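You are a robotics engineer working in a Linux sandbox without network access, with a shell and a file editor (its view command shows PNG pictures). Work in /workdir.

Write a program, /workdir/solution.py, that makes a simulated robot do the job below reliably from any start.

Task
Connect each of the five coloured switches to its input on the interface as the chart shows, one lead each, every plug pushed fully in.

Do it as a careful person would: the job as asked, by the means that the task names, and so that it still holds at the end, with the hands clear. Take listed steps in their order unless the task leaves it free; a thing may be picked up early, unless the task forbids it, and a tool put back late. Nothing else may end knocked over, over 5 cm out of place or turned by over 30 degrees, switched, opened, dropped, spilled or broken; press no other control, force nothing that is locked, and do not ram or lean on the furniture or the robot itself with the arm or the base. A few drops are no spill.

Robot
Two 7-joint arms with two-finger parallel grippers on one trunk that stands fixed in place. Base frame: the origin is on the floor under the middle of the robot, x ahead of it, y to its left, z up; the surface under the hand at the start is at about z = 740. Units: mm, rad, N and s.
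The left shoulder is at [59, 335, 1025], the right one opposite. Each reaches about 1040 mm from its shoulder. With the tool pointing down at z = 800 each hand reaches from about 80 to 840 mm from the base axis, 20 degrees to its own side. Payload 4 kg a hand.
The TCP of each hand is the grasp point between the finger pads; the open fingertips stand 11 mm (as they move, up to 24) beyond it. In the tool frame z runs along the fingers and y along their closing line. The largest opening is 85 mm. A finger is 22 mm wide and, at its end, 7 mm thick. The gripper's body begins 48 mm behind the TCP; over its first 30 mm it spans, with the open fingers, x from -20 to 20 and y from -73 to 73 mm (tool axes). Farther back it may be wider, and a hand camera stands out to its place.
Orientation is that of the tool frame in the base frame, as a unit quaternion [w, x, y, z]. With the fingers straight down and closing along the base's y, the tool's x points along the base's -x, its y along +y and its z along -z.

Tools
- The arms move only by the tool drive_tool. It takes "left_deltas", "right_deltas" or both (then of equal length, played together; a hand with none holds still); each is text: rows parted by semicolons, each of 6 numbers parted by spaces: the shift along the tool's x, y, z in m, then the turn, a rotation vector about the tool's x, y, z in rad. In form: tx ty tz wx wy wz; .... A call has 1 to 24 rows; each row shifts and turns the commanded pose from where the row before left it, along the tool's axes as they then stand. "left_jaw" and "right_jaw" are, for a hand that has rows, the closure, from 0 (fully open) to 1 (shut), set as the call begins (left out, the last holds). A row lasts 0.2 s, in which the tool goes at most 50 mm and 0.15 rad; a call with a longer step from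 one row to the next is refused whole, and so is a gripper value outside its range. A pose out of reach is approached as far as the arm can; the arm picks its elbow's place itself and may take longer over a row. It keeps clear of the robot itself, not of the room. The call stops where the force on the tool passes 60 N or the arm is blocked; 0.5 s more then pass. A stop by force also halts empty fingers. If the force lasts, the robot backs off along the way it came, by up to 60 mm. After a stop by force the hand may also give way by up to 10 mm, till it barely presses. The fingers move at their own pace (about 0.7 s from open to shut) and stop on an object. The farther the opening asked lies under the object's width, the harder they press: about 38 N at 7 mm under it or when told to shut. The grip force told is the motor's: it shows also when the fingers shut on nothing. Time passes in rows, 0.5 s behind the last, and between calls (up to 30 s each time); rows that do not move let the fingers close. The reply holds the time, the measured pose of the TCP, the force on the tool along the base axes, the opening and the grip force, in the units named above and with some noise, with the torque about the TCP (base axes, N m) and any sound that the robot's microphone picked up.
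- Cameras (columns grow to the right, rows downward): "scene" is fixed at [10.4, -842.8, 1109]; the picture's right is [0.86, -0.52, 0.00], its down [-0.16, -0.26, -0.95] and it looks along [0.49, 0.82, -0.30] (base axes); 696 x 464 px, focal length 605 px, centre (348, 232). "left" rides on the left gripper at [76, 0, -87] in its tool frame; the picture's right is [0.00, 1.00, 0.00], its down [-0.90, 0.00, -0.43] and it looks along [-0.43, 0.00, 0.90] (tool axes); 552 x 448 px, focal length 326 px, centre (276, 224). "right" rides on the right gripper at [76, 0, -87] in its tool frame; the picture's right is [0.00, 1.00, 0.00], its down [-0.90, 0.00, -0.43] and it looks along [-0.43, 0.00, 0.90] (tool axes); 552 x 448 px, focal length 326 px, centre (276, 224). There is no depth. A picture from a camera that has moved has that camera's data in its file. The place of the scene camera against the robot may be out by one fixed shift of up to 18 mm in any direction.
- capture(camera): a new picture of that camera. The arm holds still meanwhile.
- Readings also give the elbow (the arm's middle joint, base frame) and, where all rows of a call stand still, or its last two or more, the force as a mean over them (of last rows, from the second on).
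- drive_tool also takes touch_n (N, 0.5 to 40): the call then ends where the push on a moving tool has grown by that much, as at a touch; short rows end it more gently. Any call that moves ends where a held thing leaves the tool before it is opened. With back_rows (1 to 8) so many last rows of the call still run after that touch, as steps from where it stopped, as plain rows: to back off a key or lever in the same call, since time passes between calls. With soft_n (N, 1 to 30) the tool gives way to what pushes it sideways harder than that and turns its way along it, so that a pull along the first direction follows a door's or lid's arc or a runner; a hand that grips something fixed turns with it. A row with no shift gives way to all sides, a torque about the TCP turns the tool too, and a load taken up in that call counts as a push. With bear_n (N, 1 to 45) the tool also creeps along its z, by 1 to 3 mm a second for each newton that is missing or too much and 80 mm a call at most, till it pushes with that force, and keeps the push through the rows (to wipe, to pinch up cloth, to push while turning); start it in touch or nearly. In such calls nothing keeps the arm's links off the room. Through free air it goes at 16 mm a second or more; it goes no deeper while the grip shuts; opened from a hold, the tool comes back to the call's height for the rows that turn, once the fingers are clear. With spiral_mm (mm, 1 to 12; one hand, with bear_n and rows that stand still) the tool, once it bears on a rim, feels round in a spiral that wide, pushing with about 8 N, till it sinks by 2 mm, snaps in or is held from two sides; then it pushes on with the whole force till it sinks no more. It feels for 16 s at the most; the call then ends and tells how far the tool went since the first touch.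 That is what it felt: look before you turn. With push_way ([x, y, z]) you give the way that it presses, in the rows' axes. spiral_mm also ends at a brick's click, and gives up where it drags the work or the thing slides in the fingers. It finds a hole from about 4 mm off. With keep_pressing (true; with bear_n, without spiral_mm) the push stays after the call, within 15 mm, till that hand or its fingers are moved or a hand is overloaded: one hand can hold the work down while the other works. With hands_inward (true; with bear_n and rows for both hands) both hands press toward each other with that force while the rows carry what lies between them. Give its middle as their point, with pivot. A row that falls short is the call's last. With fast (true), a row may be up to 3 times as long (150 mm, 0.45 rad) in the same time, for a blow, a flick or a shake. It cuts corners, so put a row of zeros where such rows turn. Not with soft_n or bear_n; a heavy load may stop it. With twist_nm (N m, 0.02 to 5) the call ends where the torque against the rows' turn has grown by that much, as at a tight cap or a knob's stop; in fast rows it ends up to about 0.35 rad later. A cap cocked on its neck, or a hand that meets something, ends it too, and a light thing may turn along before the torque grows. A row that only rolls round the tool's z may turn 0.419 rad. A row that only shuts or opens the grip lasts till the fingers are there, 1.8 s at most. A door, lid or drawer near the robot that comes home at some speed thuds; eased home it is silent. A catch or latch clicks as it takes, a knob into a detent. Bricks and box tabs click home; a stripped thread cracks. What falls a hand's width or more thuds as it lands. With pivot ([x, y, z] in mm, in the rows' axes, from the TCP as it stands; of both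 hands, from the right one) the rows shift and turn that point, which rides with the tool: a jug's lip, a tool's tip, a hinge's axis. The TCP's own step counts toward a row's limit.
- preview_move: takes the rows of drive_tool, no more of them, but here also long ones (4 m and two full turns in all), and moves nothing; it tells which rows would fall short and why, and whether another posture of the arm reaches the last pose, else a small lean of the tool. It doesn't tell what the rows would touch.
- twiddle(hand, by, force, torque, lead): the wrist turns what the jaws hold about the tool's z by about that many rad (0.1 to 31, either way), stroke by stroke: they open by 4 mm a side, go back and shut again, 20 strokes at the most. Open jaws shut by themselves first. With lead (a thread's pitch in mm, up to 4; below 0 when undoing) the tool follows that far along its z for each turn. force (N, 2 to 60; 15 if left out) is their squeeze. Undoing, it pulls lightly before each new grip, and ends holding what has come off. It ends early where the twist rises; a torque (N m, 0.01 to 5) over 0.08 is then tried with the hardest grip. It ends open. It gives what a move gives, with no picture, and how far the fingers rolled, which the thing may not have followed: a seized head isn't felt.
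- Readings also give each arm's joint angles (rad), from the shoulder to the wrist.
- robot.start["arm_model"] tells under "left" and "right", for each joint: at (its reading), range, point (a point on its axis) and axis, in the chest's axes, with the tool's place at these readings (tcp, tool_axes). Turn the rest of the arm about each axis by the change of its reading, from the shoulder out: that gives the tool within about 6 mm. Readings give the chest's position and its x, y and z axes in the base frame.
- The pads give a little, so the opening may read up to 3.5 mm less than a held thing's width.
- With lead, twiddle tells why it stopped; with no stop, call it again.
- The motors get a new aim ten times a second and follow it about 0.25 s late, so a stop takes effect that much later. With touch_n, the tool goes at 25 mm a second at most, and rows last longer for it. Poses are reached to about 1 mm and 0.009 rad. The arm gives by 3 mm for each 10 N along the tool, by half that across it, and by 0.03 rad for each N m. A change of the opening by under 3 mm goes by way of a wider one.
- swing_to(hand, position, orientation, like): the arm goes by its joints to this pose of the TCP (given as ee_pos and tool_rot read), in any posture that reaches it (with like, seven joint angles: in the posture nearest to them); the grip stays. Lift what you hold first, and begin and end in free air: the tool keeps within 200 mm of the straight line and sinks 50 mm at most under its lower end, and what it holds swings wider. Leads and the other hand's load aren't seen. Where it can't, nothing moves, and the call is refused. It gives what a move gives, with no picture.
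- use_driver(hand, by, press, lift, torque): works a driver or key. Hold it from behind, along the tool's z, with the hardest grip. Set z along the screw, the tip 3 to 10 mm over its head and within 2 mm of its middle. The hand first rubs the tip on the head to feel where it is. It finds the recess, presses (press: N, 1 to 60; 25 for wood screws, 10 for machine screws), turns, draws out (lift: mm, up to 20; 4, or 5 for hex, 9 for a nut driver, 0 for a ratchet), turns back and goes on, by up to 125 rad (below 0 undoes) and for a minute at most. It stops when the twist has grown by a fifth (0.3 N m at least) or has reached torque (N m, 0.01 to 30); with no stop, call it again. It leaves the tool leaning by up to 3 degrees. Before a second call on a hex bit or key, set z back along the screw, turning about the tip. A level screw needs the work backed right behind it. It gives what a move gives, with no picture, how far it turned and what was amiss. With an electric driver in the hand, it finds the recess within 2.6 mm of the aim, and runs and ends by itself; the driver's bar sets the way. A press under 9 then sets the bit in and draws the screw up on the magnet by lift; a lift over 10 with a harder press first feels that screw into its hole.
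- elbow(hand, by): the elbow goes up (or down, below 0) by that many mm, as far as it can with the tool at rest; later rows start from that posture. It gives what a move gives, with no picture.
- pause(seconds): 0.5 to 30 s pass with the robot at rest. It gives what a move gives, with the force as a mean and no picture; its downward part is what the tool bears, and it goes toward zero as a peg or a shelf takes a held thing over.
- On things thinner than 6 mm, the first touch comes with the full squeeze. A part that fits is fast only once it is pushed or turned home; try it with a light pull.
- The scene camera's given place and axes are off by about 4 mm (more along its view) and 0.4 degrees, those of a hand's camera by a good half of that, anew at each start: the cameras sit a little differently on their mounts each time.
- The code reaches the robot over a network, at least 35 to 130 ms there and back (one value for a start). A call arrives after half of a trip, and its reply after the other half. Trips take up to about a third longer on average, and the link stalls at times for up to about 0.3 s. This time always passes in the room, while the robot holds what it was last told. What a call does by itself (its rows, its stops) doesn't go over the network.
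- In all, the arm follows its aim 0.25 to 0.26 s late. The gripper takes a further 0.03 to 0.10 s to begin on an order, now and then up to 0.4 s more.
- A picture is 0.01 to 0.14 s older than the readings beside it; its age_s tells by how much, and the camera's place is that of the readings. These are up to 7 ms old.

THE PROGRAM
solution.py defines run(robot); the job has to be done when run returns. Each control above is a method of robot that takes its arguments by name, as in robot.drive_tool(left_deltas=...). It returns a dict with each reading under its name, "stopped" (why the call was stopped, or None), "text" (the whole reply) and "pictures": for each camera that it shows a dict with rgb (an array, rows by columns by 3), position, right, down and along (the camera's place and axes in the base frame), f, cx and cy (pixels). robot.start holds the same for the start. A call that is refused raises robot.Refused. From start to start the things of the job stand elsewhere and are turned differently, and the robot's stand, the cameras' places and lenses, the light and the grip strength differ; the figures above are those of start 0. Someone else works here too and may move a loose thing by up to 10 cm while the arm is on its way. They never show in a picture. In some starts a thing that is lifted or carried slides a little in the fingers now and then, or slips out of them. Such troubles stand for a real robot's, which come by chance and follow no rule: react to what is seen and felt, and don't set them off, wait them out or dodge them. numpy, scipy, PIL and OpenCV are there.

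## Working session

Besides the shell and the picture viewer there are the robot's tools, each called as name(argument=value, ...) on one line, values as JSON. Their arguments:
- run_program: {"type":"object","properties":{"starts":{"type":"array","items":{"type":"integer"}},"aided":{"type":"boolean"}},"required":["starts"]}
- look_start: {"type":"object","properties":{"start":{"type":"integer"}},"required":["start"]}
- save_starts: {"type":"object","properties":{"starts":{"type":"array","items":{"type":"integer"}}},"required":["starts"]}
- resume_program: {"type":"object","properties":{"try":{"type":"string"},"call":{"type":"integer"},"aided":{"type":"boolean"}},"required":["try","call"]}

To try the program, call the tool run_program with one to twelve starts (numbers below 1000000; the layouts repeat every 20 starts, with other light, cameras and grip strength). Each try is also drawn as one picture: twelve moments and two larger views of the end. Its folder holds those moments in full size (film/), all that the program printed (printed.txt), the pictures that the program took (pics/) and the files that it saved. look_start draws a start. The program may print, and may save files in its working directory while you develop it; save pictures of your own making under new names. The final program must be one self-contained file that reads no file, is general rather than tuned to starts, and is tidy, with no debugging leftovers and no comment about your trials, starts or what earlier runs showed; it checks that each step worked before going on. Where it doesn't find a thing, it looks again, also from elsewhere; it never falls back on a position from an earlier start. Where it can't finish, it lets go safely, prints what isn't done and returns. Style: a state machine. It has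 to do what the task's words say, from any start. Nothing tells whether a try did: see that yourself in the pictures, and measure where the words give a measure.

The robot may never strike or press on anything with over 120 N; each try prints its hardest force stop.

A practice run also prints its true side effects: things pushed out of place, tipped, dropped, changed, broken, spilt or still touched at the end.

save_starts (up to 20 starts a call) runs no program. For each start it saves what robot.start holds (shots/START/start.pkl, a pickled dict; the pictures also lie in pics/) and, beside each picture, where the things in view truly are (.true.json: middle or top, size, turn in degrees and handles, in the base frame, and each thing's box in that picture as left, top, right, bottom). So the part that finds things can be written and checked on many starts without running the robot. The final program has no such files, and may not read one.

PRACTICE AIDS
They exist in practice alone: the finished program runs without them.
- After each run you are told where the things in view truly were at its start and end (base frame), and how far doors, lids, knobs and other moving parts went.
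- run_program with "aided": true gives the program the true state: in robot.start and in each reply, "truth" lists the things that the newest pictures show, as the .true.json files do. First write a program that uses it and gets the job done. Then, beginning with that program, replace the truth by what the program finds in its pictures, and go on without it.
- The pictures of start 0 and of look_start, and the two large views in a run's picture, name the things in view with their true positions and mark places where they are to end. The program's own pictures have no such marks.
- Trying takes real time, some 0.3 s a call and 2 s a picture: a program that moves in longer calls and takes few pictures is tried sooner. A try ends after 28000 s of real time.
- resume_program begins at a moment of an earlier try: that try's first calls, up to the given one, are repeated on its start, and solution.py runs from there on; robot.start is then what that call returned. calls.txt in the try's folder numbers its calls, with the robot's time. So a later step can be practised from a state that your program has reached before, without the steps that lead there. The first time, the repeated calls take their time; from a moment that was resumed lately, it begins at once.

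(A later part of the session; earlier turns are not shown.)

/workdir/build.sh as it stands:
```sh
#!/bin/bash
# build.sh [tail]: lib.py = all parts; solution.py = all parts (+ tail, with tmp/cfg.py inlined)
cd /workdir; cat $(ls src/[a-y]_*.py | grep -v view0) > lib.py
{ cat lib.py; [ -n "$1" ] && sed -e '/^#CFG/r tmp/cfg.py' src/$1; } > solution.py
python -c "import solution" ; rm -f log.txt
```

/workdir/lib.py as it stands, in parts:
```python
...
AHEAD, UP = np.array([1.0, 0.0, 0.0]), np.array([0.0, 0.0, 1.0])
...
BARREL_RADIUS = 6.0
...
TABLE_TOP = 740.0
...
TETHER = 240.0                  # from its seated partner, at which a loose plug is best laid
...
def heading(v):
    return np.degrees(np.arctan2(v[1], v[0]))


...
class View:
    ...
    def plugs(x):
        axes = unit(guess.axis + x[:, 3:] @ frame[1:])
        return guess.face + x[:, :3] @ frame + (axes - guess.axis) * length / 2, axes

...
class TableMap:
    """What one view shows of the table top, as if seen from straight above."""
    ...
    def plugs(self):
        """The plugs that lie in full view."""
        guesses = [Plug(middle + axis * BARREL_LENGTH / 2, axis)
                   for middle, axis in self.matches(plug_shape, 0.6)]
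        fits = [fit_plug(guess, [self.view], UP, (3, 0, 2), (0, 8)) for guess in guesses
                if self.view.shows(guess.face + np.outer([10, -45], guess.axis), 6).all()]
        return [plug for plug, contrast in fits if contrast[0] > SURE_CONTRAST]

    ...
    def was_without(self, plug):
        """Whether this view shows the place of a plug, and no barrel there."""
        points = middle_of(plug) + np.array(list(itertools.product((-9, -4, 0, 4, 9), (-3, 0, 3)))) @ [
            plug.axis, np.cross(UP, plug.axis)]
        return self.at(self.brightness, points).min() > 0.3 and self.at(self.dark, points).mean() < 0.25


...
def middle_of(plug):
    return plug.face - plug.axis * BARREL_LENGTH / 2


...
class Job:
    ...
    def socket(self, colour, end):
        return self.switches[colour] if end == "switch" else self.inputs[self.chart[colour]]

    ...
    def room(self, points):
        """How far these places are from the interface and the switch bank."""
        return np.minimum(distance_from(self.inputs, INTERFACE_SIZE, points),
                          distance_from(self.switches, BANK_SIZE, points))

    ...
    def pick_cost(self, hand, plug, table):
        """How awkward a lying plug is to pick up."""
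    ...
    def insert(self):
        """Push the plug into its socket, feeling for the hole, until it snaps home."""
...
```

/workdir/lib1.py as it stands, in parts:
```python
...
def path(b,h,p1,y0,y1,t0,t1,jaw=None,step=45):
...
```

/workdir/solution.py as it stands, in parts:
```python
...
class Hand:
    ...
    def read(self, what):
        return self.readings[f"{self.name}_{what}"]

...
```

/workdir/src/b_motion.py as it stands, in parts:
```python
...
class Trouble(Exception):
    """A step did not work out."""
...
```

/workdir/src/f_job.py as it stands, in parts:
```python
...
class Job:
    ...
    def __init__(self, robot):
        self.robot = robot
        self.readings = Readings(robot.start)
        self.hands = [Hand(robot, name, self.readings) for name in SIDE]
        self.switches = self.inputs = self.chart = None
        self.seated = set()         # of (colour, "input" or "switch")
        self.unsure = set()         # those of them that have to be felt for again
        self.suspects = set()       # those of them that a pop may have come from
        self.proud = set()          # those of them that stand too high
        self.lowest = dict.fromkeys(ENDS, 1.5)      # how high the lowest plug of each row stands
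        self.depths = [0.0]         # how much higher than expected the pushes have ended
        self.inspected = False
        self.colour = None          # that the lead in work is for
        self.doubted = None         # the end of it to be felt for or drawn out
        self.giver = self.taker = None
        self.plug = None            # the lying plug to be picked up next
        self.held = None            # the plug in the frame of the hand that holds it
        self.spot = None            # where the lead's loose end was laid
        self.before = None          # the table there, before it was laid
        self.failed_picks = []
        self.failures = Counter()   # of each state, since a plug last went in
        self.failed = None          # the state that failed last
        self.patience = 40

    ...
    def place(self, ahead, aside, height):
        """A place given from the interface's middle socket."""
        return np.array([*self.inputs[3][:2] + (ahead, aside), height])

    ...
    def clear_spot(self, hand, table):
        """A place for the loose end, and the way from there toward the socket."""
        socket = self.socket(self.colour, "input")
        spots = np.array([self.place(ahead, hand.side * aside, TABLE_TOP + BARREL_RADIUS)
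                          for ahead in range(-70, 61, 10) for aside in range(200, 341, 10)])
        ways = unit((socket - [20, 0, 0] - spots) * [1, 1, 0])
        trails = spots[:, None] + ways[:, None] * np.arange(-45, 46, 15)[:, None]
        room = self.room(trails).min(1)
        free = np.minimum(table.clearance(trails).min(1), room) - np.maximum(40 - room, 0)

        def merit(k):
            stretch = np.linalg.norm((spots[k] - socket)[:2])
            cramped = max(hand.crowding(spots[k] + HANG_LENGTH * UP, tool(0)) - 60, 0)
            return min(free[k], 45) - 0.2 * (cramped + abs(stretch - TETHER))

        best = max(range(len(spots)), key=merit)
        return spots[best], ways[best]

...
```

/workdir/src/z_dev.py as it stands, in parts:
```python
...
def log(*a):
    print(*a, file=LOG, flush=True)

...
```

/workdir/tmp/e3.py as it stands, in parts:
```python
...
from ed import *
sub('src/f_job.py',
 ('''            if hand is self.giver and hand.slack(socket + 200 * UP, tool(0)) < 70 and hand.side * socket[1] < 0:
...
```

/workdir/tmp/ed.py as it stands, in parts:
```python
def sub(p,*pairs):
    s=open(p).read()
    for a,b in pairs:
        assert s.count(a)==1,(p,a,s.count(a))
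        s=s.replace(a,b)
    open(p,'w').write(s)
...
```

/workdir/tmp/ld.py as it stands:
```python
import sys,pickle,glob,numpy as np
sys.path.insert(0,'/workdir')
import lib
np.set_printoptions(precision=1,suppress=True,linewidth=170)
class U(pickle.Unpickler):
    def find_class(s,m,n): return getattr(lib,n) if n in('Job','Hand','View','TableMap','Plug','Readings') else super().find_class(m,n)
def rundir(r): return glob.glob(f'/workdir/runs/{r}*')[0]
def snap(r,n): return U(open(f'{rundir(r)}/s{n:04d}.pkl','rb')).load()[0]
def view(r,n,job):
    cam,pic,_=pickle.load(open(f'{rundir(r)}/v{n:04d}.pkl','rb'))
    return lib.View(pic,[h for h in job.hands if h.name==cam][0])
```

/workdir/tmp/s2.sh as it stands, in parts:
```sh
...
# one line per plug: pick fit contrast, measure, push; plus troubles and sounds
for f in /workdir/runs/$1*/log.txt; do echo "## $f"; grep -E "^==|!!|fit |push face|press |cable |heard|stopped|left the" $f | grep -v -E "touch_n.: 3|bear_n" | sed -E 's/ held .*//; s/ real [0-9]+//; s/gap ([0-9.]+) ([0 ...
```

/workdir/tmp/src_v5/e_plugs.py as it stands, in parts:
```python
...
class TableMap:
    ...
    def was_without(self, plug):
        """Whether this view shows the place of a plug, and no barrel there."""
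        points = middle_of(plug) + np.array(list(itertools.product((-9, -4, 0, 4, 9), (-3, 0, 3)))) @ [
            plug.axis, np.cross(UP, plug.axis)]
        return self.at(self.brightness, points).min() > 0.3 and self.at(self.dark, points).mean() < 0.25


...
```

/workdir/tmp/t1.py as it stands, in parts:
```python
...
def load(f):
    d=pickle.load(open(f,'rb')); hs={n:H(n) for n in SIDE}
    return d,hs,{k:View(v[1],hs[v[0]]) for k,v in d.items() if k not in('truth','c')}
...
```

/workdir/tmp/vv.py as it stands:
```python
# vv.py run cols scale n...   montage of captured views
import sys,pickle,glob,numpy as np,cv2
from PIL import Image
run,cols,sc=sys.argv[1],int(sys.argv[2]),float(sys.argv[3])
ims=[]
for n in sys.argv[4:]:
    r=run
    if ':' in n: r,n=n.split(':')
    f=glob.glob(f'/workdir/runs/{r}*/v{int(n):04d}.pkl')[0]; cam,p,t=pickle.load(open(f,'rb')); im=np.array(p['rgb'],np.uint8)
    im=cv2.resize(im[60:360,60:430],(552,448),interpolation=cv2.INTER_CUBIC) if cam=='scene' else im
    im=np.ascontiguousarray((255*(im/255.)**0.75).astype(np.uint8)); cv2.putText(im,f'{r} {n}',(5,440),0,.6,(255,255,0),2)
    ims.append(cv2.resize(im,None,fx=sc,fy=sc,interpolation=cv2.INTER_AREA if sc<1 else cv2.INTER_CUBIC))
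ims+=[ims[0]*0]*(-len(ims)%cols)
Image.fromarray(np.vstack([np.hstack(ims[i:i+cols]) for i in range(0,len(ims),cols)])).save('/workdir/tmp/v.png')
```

```bash
cd /workdir && python tmp/vv.py 038_start174 5 0.7 371 521 796 864 931 400 549 824 892 960; python - <<'E'
import sys; sys.path.insert(0,'/workdir/tmp')
from ld import *
from lib import *
for at in (398,547,822,890,958):
    job=snap('038_start174',at); hand=job.giver; socket=job.socket(job.colour,'input')
    print(at,'spot',job.spot)
    for n in (at+2,at+4,at+6):
        t=TableMap(view('038_start174',n,job))
        print('   ',n,[(p.face.round(),round(heading(p.axis)),'new' if job.before.was_without(p) else 'old',round(float(job.room(p.face))),round(job.pick_cost(hand,p,t)) if np.isfinite(job.pick_cost(hand,p,t)) else 'inf') for p in t.plugs()])
    tr=pickle.load(open(f"{rundir('038_start174')}/v{at+2:04d}.pkl",'rb'))[2]
    print('   truth',[np.round(x.get('middle')) for x in tr if 'plug' in x.get('name',x.get('what','')) and x['middle'][2]<770] if tr else None)
E
```

```text
398 spot [ 434.4 -249.8  746. ]
    400 [(array([ 304., -248.,  746.]), 173, 'old', 153, 139), (array([ 312., -208.,  746.]), 175, 'old', 114, 119), (array([ 441., -233.,  746.]), -18, 'old', 46, 334), (array([ 511., -138.,  746.]), -122, 'new', 0, 'inf')]
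    402 []
    404 [(array([ 466., -402.,  746.]), 160, 'old', 196, 216), (array([ 480., -364.,  746.]), 161, 'old', 158, 197), (array([ 304., -249.,  746.]), 173, 'old', 153, 157), (array([ 311., -209.,  746.]), 175, 'old', 115, 119), (array([ 440., -233.,  746.]), -18, 'old', 46, 267)]Traceback (most recent call last):
  File "<stdin>", line 11, in <module>
KeyError: 'middle'
```

View /workdir/tmp/v.png

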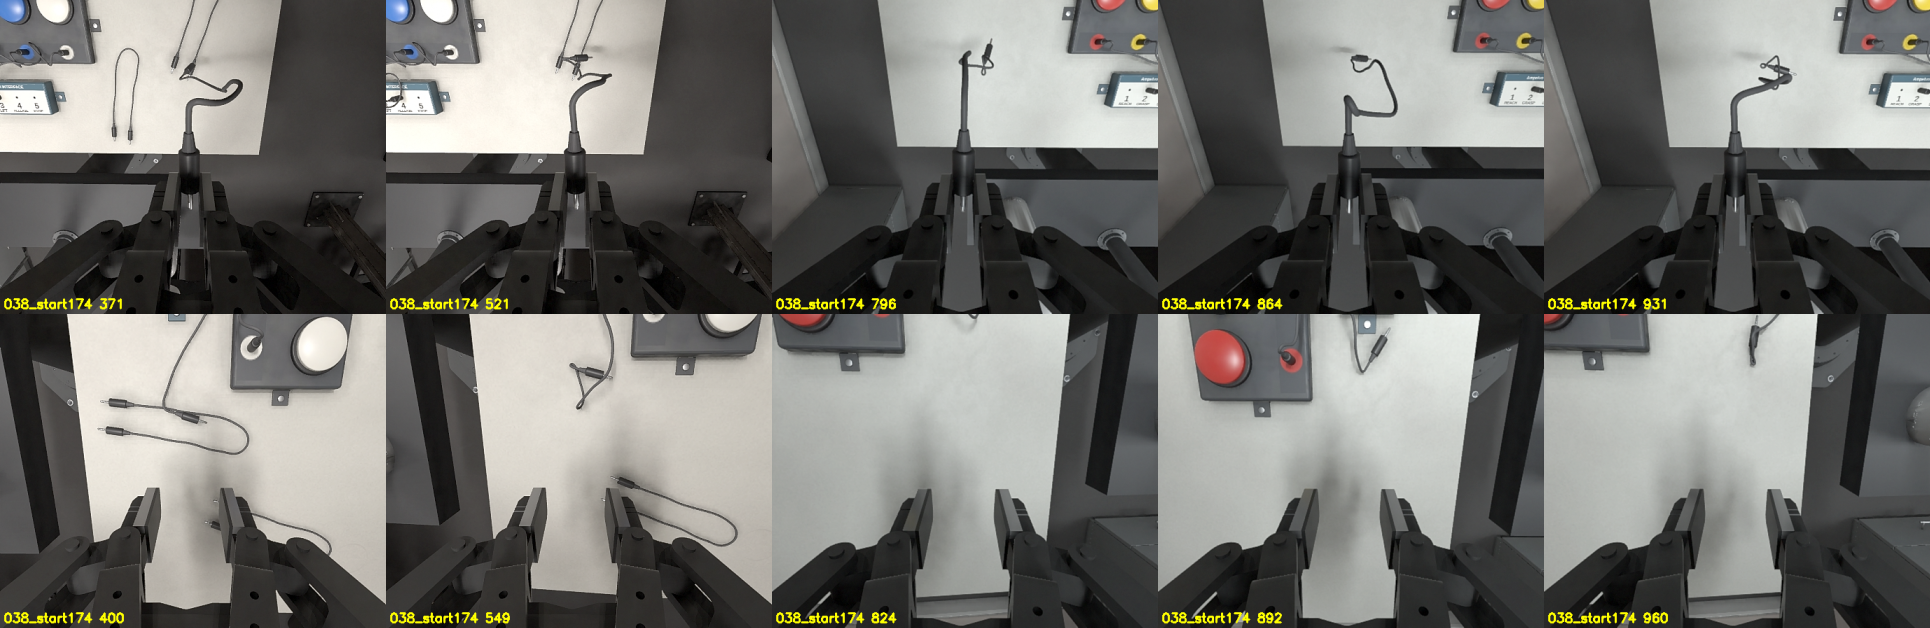

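```bash
cd /workdir && cat tmp/land.py; python - <<'E'
import pickle
tr=pickle.load(open('/workdir/runs/038_start174/v0400.pkl','rb'))[2]
print(type(tr), str(tr)[:600])
E
```

```text
import sys,re; sys.path.insert(0,'/workdir/tmp')
from ld import *
from lib import *
for r in sys.argv[1:]:
  L=[l.split() for l in open(rundir(r)+'/log.txt') if l.startswith('==')]
  out=[]; fresh=False
  for a,b in zip(L,L[1:]):
    if a[1]=='lay_out': fresh=True
    if a[1]=='find_other_end' and fresh:
        fresh=False
        if b[1] in('clear_socket','pick'):
            j=snap(r,int(b[2][1:])); s=j.socket(j.colour,'input'); way=unit((s-[20,0,0]-j.spot)*[1,1,0]); d=j.plug.face-j.spot
            out.append(f"{j.colour[0]}({np.linalg.norm((s-j.spot)[:2]):.0f}) {d@way:.0f},{d@np.cross(UP,way):.0f},{wrap(heading(-j.plug.axis)-heading(way)):.0f}°")
        else: out.append('LOST')
  print(r,' | '.join(out))
<class 'list'> [{'name': 'jack lead', 'centre': [432.0, -80.0, 762.0], 'corners': [[458.0, 13.0, 785.0], [414.0, -9.0, 819.0], [391.0, -216.0, 751.0], [409.0, -224.0, 748.0]], 'top_z': 823.0}, {'name': 'jack plug', 'centre': [430.0, -230.0, 747.0], 'size': [12.0, 12.0, 49.0], 'yaw': 77.0, 'tilt': 87, 'foot_top_z': [737.0, 756.0]}, {'name': 'jack lead', 'centre': [488.0, 3.0, 796.0], 'corners': [[544.0, 21.0, 771.0], [414.0, 70.0, 807.0], [414.0, 70.0, 807.0], [508.0, -55.0, 801.0]], 'top_z': 828.0}, {'name': 'jack plug', 'centre': [508.0, -55.0, 775.0], 'size': [12.0, 12.0, 49.0], 'yaw': -120.0, 'tilt': 0, '
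```

```bash
cd /workdir && python tmp/land.py $(ls runs | grep -E '^03[12678]_') | sed -E 's/\([0-9]+\)//g; s/_start/:/' | grep LOST; python tmp/land.py $(ls runs | grep -E '^03[678]_') | grep -oE '\) -?[0-9]+,-?[0-9]+,-?[0-9]+' | tr -d ')' | python -c "
import sys,numpy as np
a=np.array([list(map(float,l.split(','))) for l in sys.stdin]); print(len(a)); print(np.percentile(a,[0,5,25,50,75,95,100],axis=0).round())"
```

```text
032:123 LOST | w 38,-13,29° | b -26,-36,28° | g 23,22,21° | y 11,-16,9° | r 15,-12,-9°
032:127 LOST | w -57,-48,23° | b -6,14,19° | g 30,11,17° | y -15,20,-22° | r 28,-13,-23°
032:129 LOST | w -37,30,-7° | LOST | b 59,16,-49° | g 23,21,10° | y -13,-26,7° | r 24,-27,12°
038:172 w 12,8,18° | b -4,0,24° | g 25,16,23° | LOST | y 10,-9,10° | y -22,12,-28° | r 59,113,-81°
038:174 w -16,31,42° | b -14,7,14° | g 18,14,21° | LOST | y 29,-9,-17° | LOST | r 46,23,-96° | g -2,-6,9° | LOST | LOST | LOST
150
[[ -47. -138.  -96.]
 [ -21.  -26.  -56.]
 [  -8.  -13.  -12.]
 [  12.    6.   15.]
 [  26.   14.   23.]
 [  61.   31.   63.]
 [ 258.  128.  174.]]
```

```bash
cd /workdir && cat > tmp/old.py <<'E'
import sys,re,os; sys.path.insert(0,'/workdir/tmp')
from ld import *
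from lib import *
from multiprocessing import Pool
def one(r):
  L=[l.split() for l in open(rundir(r)+'/log.txt') if l.startswith('==')]
  out=[]; fresh=False
  for a,b in zip(L,L[1:]):
    if a[1]=='lay_out': fresh=True
    if a[1]=='find_other_end' and fresh:
        fresh=False
        at=int(a[2][1:]); j=snap(r,int(b[2][1:]))
        if b[1]!='clear_socket': continue
        t=TableMap(view(r,int(b[2][1:]),j))
        for p in t.plugs():
            pts=middle_of(p)+np.array(list(itertools.product((-9,-4,0,4,9),(-3,0,3))))@[p.axis,np.cross(UP,p.axis)]
            if j.room(p.face)>0 and j.before.at(j.before.brightness,pts).min()>0.3:
                out.append((r,at,np.linalg.norm(p.face-j.plug.face)<3,float(j.before.at(j.before.dark,pts).mean())))
  return out
rs=[r for r in sorted(os.listdir('runs')) if re.match('03[12678]_',r)]
res=sum(Pool(4).map(one,rs),[])
new=np.array([x[3] for x in res if x[2]]); old=np.array([x[3] for x in res if not x[2]])
print('new',len(new),np.sort(new)[-10:].round(2).tolist()); print('old',len(old),np.sort(old)[:16].round(2).tolist(), np.median(old))
print([x[:2]+(round(x[3],2),) for x in res if not x[2] and x[3]<0.35])
E
OMP_NUM_THREADS=1 python tmp/old.py
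```

```text
new 248 [0.03, 0.03, 0.03, 0.06, 0.08, 0.1, 0.11, 0.13, 0.13, 0.16]
old 79 [0.03, 0.03, 0.56, 0.6, 0.61, 0.61, 0.61, 0.61, 0.62, 0.62, 0.62, 0.62, 0.62, 0.63, 0.63, 0.63] 0.6608409285545349
[('032_start121', 310, 0.03), ('032_start121', 310, 0.03)]
```

```bash
cd /workdir && python - <<'E'
import sys; sys.path.insert(0,'tmp')
from ed import sub
sub('src/e_plugs.py', ("self.at(self.dark, points).mean() < 0.25", "self.at(self.dark, points).mean() < 0.42"))
sub('src/f_job.py',
 ("""        self.failed_picks = []
""", """        self.mislaid = Counter()    # how often the loose end for each colour has been lost
        self.failed_picks = []
"""),
 ("""        spots = np.array([self.place(ahead, hand.side * aside, TABLE_TOP + BARREL_RADIUS)
                          for ahead in range(-70, 61, 10) for aside in range(200, 341, 10)])
""", """        # A kinked lead hangs short and lands late, so one that keeps getting lost is laid farther out.
        farther = 45 * int(np.clip(self.mislaid[self.colour] - 1, 0, 2))
        spots = np.array([self.place(ahead, hand.side * aside, TABLE_TOP + BARREL_RADIUS)
                          for ahead in range(-70, 61, 10) for aside in range(200, 341 + farther, 10)])
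"""),
 ("abs(stretch - TETHER))", "abs(stretch - TETHER - farther))"),
 ("""        self.spot = None
        raise Trouble(f"the loose end""", """        self.spot = None
        self.mislaid[self.colour] += 1
        raise Trouble(f"the loose end"""))
E
cat > tmp/cfg_far.py <<'E'
def hook(job, name, spy):
    if name == 'choose_lead' and not job.mislaid:
        job.mislaid.update(dict(white=3, blue=2, green=3, yellow=3, red=2))
    return False
E
cp tmp/cfg_far.py tmp/cfg.py; ./build.sh z_dev.py
```

```text
(no output)
```

run_program(starts=[194,183,189,188], aided=true)

```text
start 194: the program ran to its end; ended at 821 s after 460 calls; force stops 0; side effects: none; picture: runs/039_start194/film.png
truly, at the start (base frame, mm): jack lead middle [437.0, 505.0, 742.0]; jack plug middle [318.0, 515.0, 746.0], turned 84.0 degrees; jack plug middle [322.0, 475.0, 746.0], turned 59.0 degrees; jack lead middle [507.0, 436.0, 742.0]; jack plug middle [390.0, 414.0, 746.0], turned 100.0 degrees; jack plug middle [404.0, 376.0, 746.0], turned 75.0 degrees; jack lead middle [490.0, 267.0, 742.0]; jack plug middle [399.0, 275.0, 746.0], turned 39.0 degrees; jack plug middle [377.0, 242.0, 746.0], turned 37.0 degrees; jack lead middle [433.0, -253.0, 742.0]; jack plug middle [321.0, -210.0, 746.0], turned 69.0 degrees; jack plug middle [314.0, -250.0, 746.0], turned 43.0 degrees; jack lead middle [591.0, -428.0, 742.0]; jack plug middle [488.0, -368.0, 746.0], turned 59.0 degrees; jack plug middle [474.0, -406.0, 746.0], turned 34.0 degrees; red access switch middle [592.0, 200.0, 780.0], slid to -0.0 (shut 0.0, open 3.0)
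truly, at the end (base frame, mm): jack lead middle [496.0, 77.0, 793.0]; jack plug middle [508.0, 30.0, 775.0], turned -143.0 degrees; jack plug middle [414.0, 110.0, 785.0], turned 179.0 degrees; jack lead middle [490.0, 8.0, 802.0]; jack plug middle [508.0, -55.0, 775.0], turned -132.0 degrees; jack plug middle [414.0, 70.0, 785.0], turned 178.0 degrees; jack lead middle [486.0, -57.0, 798.0]; jack plug middle [508.0, -140.0, 775.0], turned 167.0 degrees; jack plug middle [414.0, 30.0, 784.0], turned 179.0 degrees; jack lead middle [449.0, 25.0, 809.0]; jack plug middle [414.0, -10.0, 784.0], turned -180.0 degrees; jack plug middle [508.0, 115.0, 775.0], turned 80.0 degrees; jack lead middle [440.0, 61.0, 815.0]; jack plug middle [414.0, -50.0, 785.0], turned -178.0 degrees; jack plug middle [508.0, 200.0, 774.0], turned 106.0 degrees; white access switch middle [592.0, -140.0, 780.0], slid to -0.0 (shut 0.0, open 3.0)
truly, parts that move: red access switch slides from 0 (shut) to 3 (open) mm: -0 at the start, -0 to -0 on the way, -0 at the end; blue access switch slides from 0 (shut) to 3 (open) mm: -0 at the start, -0 to -0 on the way, -0 at the end; green access switch slides from 0 (shut) to 3 (open) mm: -0 at the start, -0 to -0 on the way, -0 at the end; yellow access switch slides from 0 (shut) to 3 (open) mm: -0 at the start, -0 to -0 on the way, -0 at the end; white access switch slides from 0 (shut) to 3 (open) mm: -0 at the start, -0 to -0 on the way, -0 at the end
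chart: {'green': 1, 'blue': 2, 'white': 3, 'yellow': 4, 'red': 5}
all five switches are connected
seated 10 calls 460 real 1571

start 183: the program ran to its end; ended at 812 s after 467 calls; force stops 0; side effects: none; picture: runs/039_start183/film.png
truly, at the start (base frame, mm): jack lead middle [509.0, 561.0, 742.0]; jack plug middle [390.0, 556.0, 746.0], turned 92.0 degrees; jack plug middle [399.0, 517.0, 746.0], turned 67.0 degrees; jack lead middle [535.0, 454.0, 742.0]; jack plug middle [416.0, 442.0, 746.0], turned 95.0 degrees; jack plug middle [427.0, 403.0, 746.0], turned 70.0 degrees; jack lead middle [408.0, 338.0, 742.0]; jack plug middle [304.0, 390.0, 746.0], turned 58.0 degrees; jack plug middle [288.0, 354.0, 746.0], turned 43.0 degrees; jack lead middle [457.0, -160.0, 742.0]; jack plug middle [355.0, -98.0, 746.0], turned 78.0 degrees; jack plug middle [359.0, -138.0, 746.0], turned 75.0 degrees; jack lead middle [391.0, -271.0, 742.0]; jack plug middle [273.0, -254.0, 746.0], turned 81.0 degrees; jack plug middle [274.0, -294.0, 746.0], turned 56.0 degrees; blue access switch middle [542.0, -5.0, 780.0], slid to -0.0 (shut 0.0, open 3.0)
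truly, at the end (base frame, mm): jack lead middle [430.0, 97.0, 789.0]; jack plug middle [458.0, 80.0, 775.0], turned -128.0 degrees; jack plug middle [364.0, 160.0, 785.0], turned -179.0 degrees; jack lead middle [411.0, -28.0, 795.0]; jack plug middle [458.0, -90.0, 775.0], turned -102.0 degrees; jack plug middle [364.0, 80.0, 784.0], turned 179.0 degrees; jack lead middle [418.0, 34.0, 794.0]; jack plug middle [458.0, -5.0, 775.0], turned -112.0 degrees; jack plug middle [364.0, 120.0, 785.0], turned 180.0 degrees; jack lead middle [409.0, 96.0, 795.0]; jack plug middle [458.0, 165.0, 775.0], turned -159.0 degrees; jack plug middle [364.0, 40.0, 785.0], turned -179.0 degrees; jack lead middle [430.0, 115.0, 807.0]; jack plug middle [364.0, 0.0, 785.0], turned 178.0 degrees; jack plug middle [458.0, 250.0, 774.0], turned 124.0 degrees; white access switch middle [542.0, -90.0, 780.0], slid to -0.0 (shut 0.0, open 3.0)
truly, parts that move: blue access switch slides from 0 (shut) to 3 (open) mm: -0 at the start, -0 to -0 on the way, -0 at the end; yellow access switch slides from 0 (shut) to 3 (open) mm: -0 at the start, -0 to -0 on the way, -0 at the end; red access switch slides from 0 (shut) to 3 (open) mm: -0 at the start, -0 to -0 on the way, -0 at the end; white access switch slides from 0 (shut) to 3 (open) mm: -0 at the start, -0 to -0 on the way, -0 at the end; green access switch slides from 0 (shut) to 3 (open) mm: -0 at the start, -0 to -0 on the way, -0 at the end
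chart: {'green': 1, 'blue': 2, 'white': 3, 'yellow': 4, 'red': 5}
all five switches are connected
seated 10 calls 467 real 1527

start 189: the program ran to its end; ended at 829 s after 462 calls; force stops 0; side effects: none; picture: runs/039_start189/film.png
truly, at the start (base frame, mm): jack lead middle [518.0, 579.0, 742.0]; jack plug middle [399.0, 566.0, 746.0], turned 96.0 degrees; jack plug middle [410.0, 527.0, 746.0], turned 70.0 degrees; jack lead middle [494.0, 330.0, 742.0]; jack plug middle [376.0, 351.0, 746.0], turned 79.0 degrees; jack plug middle [376.0, 311.0, 746.0], turned 56.0 degrees; jack lead middle [558.0, 330.0, 744.0]; jack plug middle [461.0, 287.0, 746.0], turned 91.0 degrees; jack plug middle [470.0, 248.0, 746.0], turned 84.0 degrees; jack lead middle [511.0, -225.0, 742.0]; jack plug middle [395.0, -195.0, 746.0], turned 75.0 degrees; jack plug middle [392.0, -235.0, 746.0], turned 50.0 degrees; jack lead middle [662.0, -290.0, 742.0]; jack plug middle [545.0, -267.0, 746.0], turned 78.0 degrees; jack plug middle [544.0, -307.0, 746.0], turned 53.0 degrees; red access switch middle [642.0, 250.0, 780.0], slid to -0.0 (shut 0.0, open 3.0)
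truly, at the end (base frame, mm): jack lead middle [496.0, 139.0, 808.0]; jack plug middle [558.0, 80.0, 775.0], turned 165.0 degrees; jack plug middle [464.0, 160.0, 785.0], turned 179.0 degrees; jack lead middle [483.0, 77.0, 803.0]; jack plug middle [558.0, -5.0, 775.0], turned -109.0 degrees; jack plug middle [464.0, 120.0, 785.0], turned 175.0 degrees; jack lead middle [499.0, 13.0, 790.0]; jack plug middle [464.0, 80.0, 785.0], turned 179.0 degrees; jack plug middle [558.0, -90.0, 775.0], turned -161.0 degrees; jack lead middle [481.0, 86.0, 808.0]; jack plug middle [464.0, 40.0, 784.0], turned -178.0 degrees; jack plug middle [558.0, 165.0, 775.0], turned 143.0 degrees; jack lead middle [488.0, 112.0, 818.0]; jack plug middle [464.0, 0.0, 784.0], turned 180.0 degrees; jack plug middle [558.0, 250.0, 774.0], turned -178.0 degrees; red access switch middle [642.0, 250.0, 780.0], slid to -0.0 (shut 0.0, open 3.0)
truly, parts that move: red access switch slides from 0 (shut) to 3 (open) mm: -0 at the start, -0 to -0 on the way, -0 at the end; blue access switch slides from 0 (shut) to 3 (open) mm: -0 at the start, -0 to -0 on the way, -0 at the end; yellow access switch slides from 0 (shut) to 3 (open) mm: -0 at the start, -0 to -0 on the way, -0 at the end; white access switch slides from 0 (shut) to 3 (open) mm: -0 at the start, -0 to -0 on the way, -0 at the end; green access switch slides from 0 (shut) to 3 (open) mm: -0 at the start, -0 to -0 on the way, -0 at the end
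chart: {'green': 1, 'blue': 2, 'white': 3, 'yellow': 4, 'red': 5}
all five switches are connected
seated 10 calls 462 real 1515

start 188: the program ran to its end; ended at 825 s after 452 calls; force stops 0; side effects: none; picture: runs/039_start188/film.png
truly, at the start (base frame, mm): jack lead middle [549.0, 322.0, 742.0]; jack plug middle [442.0, 374.0, 746.0], turned 64.0 degrees; jack plug middle [431.0, 335.0, 746.0], turned 38.0 degrees; jack lead middle [426.0, 174.0, 742.0]; jack plug middle [337.0, 253.0, 746.0], turned 48.0 degrees; jack plug middle [316.0, 219.0, 746.0], turned 29.0 degrees; jack lead middle [467.0, 134.0, 743.0]; jack plug middle [362.0, 168.0, 746.0], turned 53.0 degrees; jack plug middle [345.0, 132.0, 746.0], turned 42.0 degrees; jack lead middle [544.0, -453.0, 742.0]; jack plug middle [448.0, -383.0, 746.0], turned 53.0 degrees; jack plug middle [430.0, -419.0, 746.0], turned 28.0 degrees; jack lead middle [593.0, -562.0, 742.0]; jack plug middle [504.0, -482.0, 746.0], turned 47.0 degrees; jack plug middle [483.0, -516.0, 746.0], turned 22.0 degrees; red access switch middle [592.0, 50.0, 780.0], slid to -0.0 (shut 0.0, open 3.0)
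truly, at the end (base frame, mm): jack lead middle [476.0, -106.0, 796.0]; jack plug middle [508.0, -120.0, 775.0], turned -137.0 degrees; jack plug middle [414.0, -40.0, 785.0], turned 171.0 degrees; jack lead middle [475.0, -157.0, 790.0]; jack plug middle [508.0, -205.0, 775.0], turned -133.0 degrees; jack plug middle [414.0, -80.0, 785.0], turned 177.0 degrees; jack lead middle [464.0, -207.0, 791.0]; jack plug middle [508.0, -290.0, 775.0], turned 152.0 degrees; jack plug middle [414.0, -120.0, 784.0], turned -172.0 degrees; jack lead middle [491.0, -107.0, 789.0]; jack plug middle [508.0, -35.0, 775.0], turned 137.0 degrees; jack plug middle [414.0, -160.0, 785.0], turned -169.0 degrees; jack lead middle [476.0, -83.0, 821.0]; jack plug middle [414.0, -200.0, 785.0], turned -180.0 degrees; jack plug middle [508.0, 50.0, 775.0], turned 157.0 degrees; red access switch middle [592.0, 50.0, 780.0], slid to -0.0 (shut 0.0, open 3.0)
truly, parts that move: red access switch slides from 0 (shut) to 3 (open) mm: -0 at the start, -0 to -0 on the way, -0 at the end; blue access switch slides from 0 (shut) to 3 (open) mm: -0 at the start, -0 to -0 on the way, -0 at the end; yellow access switch slides from 0 (shut) to 3 (open) mm: -0 at the start, -0 to -0 on the way, -0 at the end; white access switch slides from 0 (shut) to 3 (open) mm: -0 at the start, -0 to -0 on the way, -0 at the end; green access switch slides from 0 (shut) to 3 (open) mm: -0 at the start, -0 to -0 on the way, -0 at the end
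chart: {'green': 1, 'blue': 2, 'white': 3, 'yellow': 4, 'red': 5}
all five switches are connected
seated 10 calls 452 real 1588
```

```bash
cd /workdir && ./build.sh z_final.py && cp solution.py tmp/final_v1.py && cp -r src tmp/src_v6 && wc -l solution.py && tail -12 solution.py && grep -nE "open\(|pickle|truth|/workdir|import " solution.py; awk 'length>110' solution.py | wc -l; python - <<'E'
import ast,re
s=open('/workdir/solution.py').read(); t=ast.parse(s)
names=[n.name for n in ast.walk(t) if isinstance(n,(ast.FunctionDef,ast.ClassDef))]
print('unused',[n for n in names if len(re.findall(r'\b'+n+r'\b',s))<2])
E
ls runs | grep -E 'start2[01][0-9]$'
```

```text
1424 solution.py
        return None

    def report(self):
        undone = [f"the {colour} lead's {end} plug is not fully in" for colour in COLOURS for end in ENDS
                  if (colour, end) not in self.seated - self.proud]
        print("not done: " + "; ".join(undone) if undone else "all five switches are connected")


def run(robot):
    job = Job(robot)
    job.run(job.survey)
    job.report()
7:import itertools
8:import re
9:from collections import Counter, namedtuple
11:import cv2
12:import numpy as np
13:from scipy.ndimage import map_coordinates
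14:from scipy.optimize import least_squares
15:from scipy.spatial.transform import Rotation
0
unused []
```

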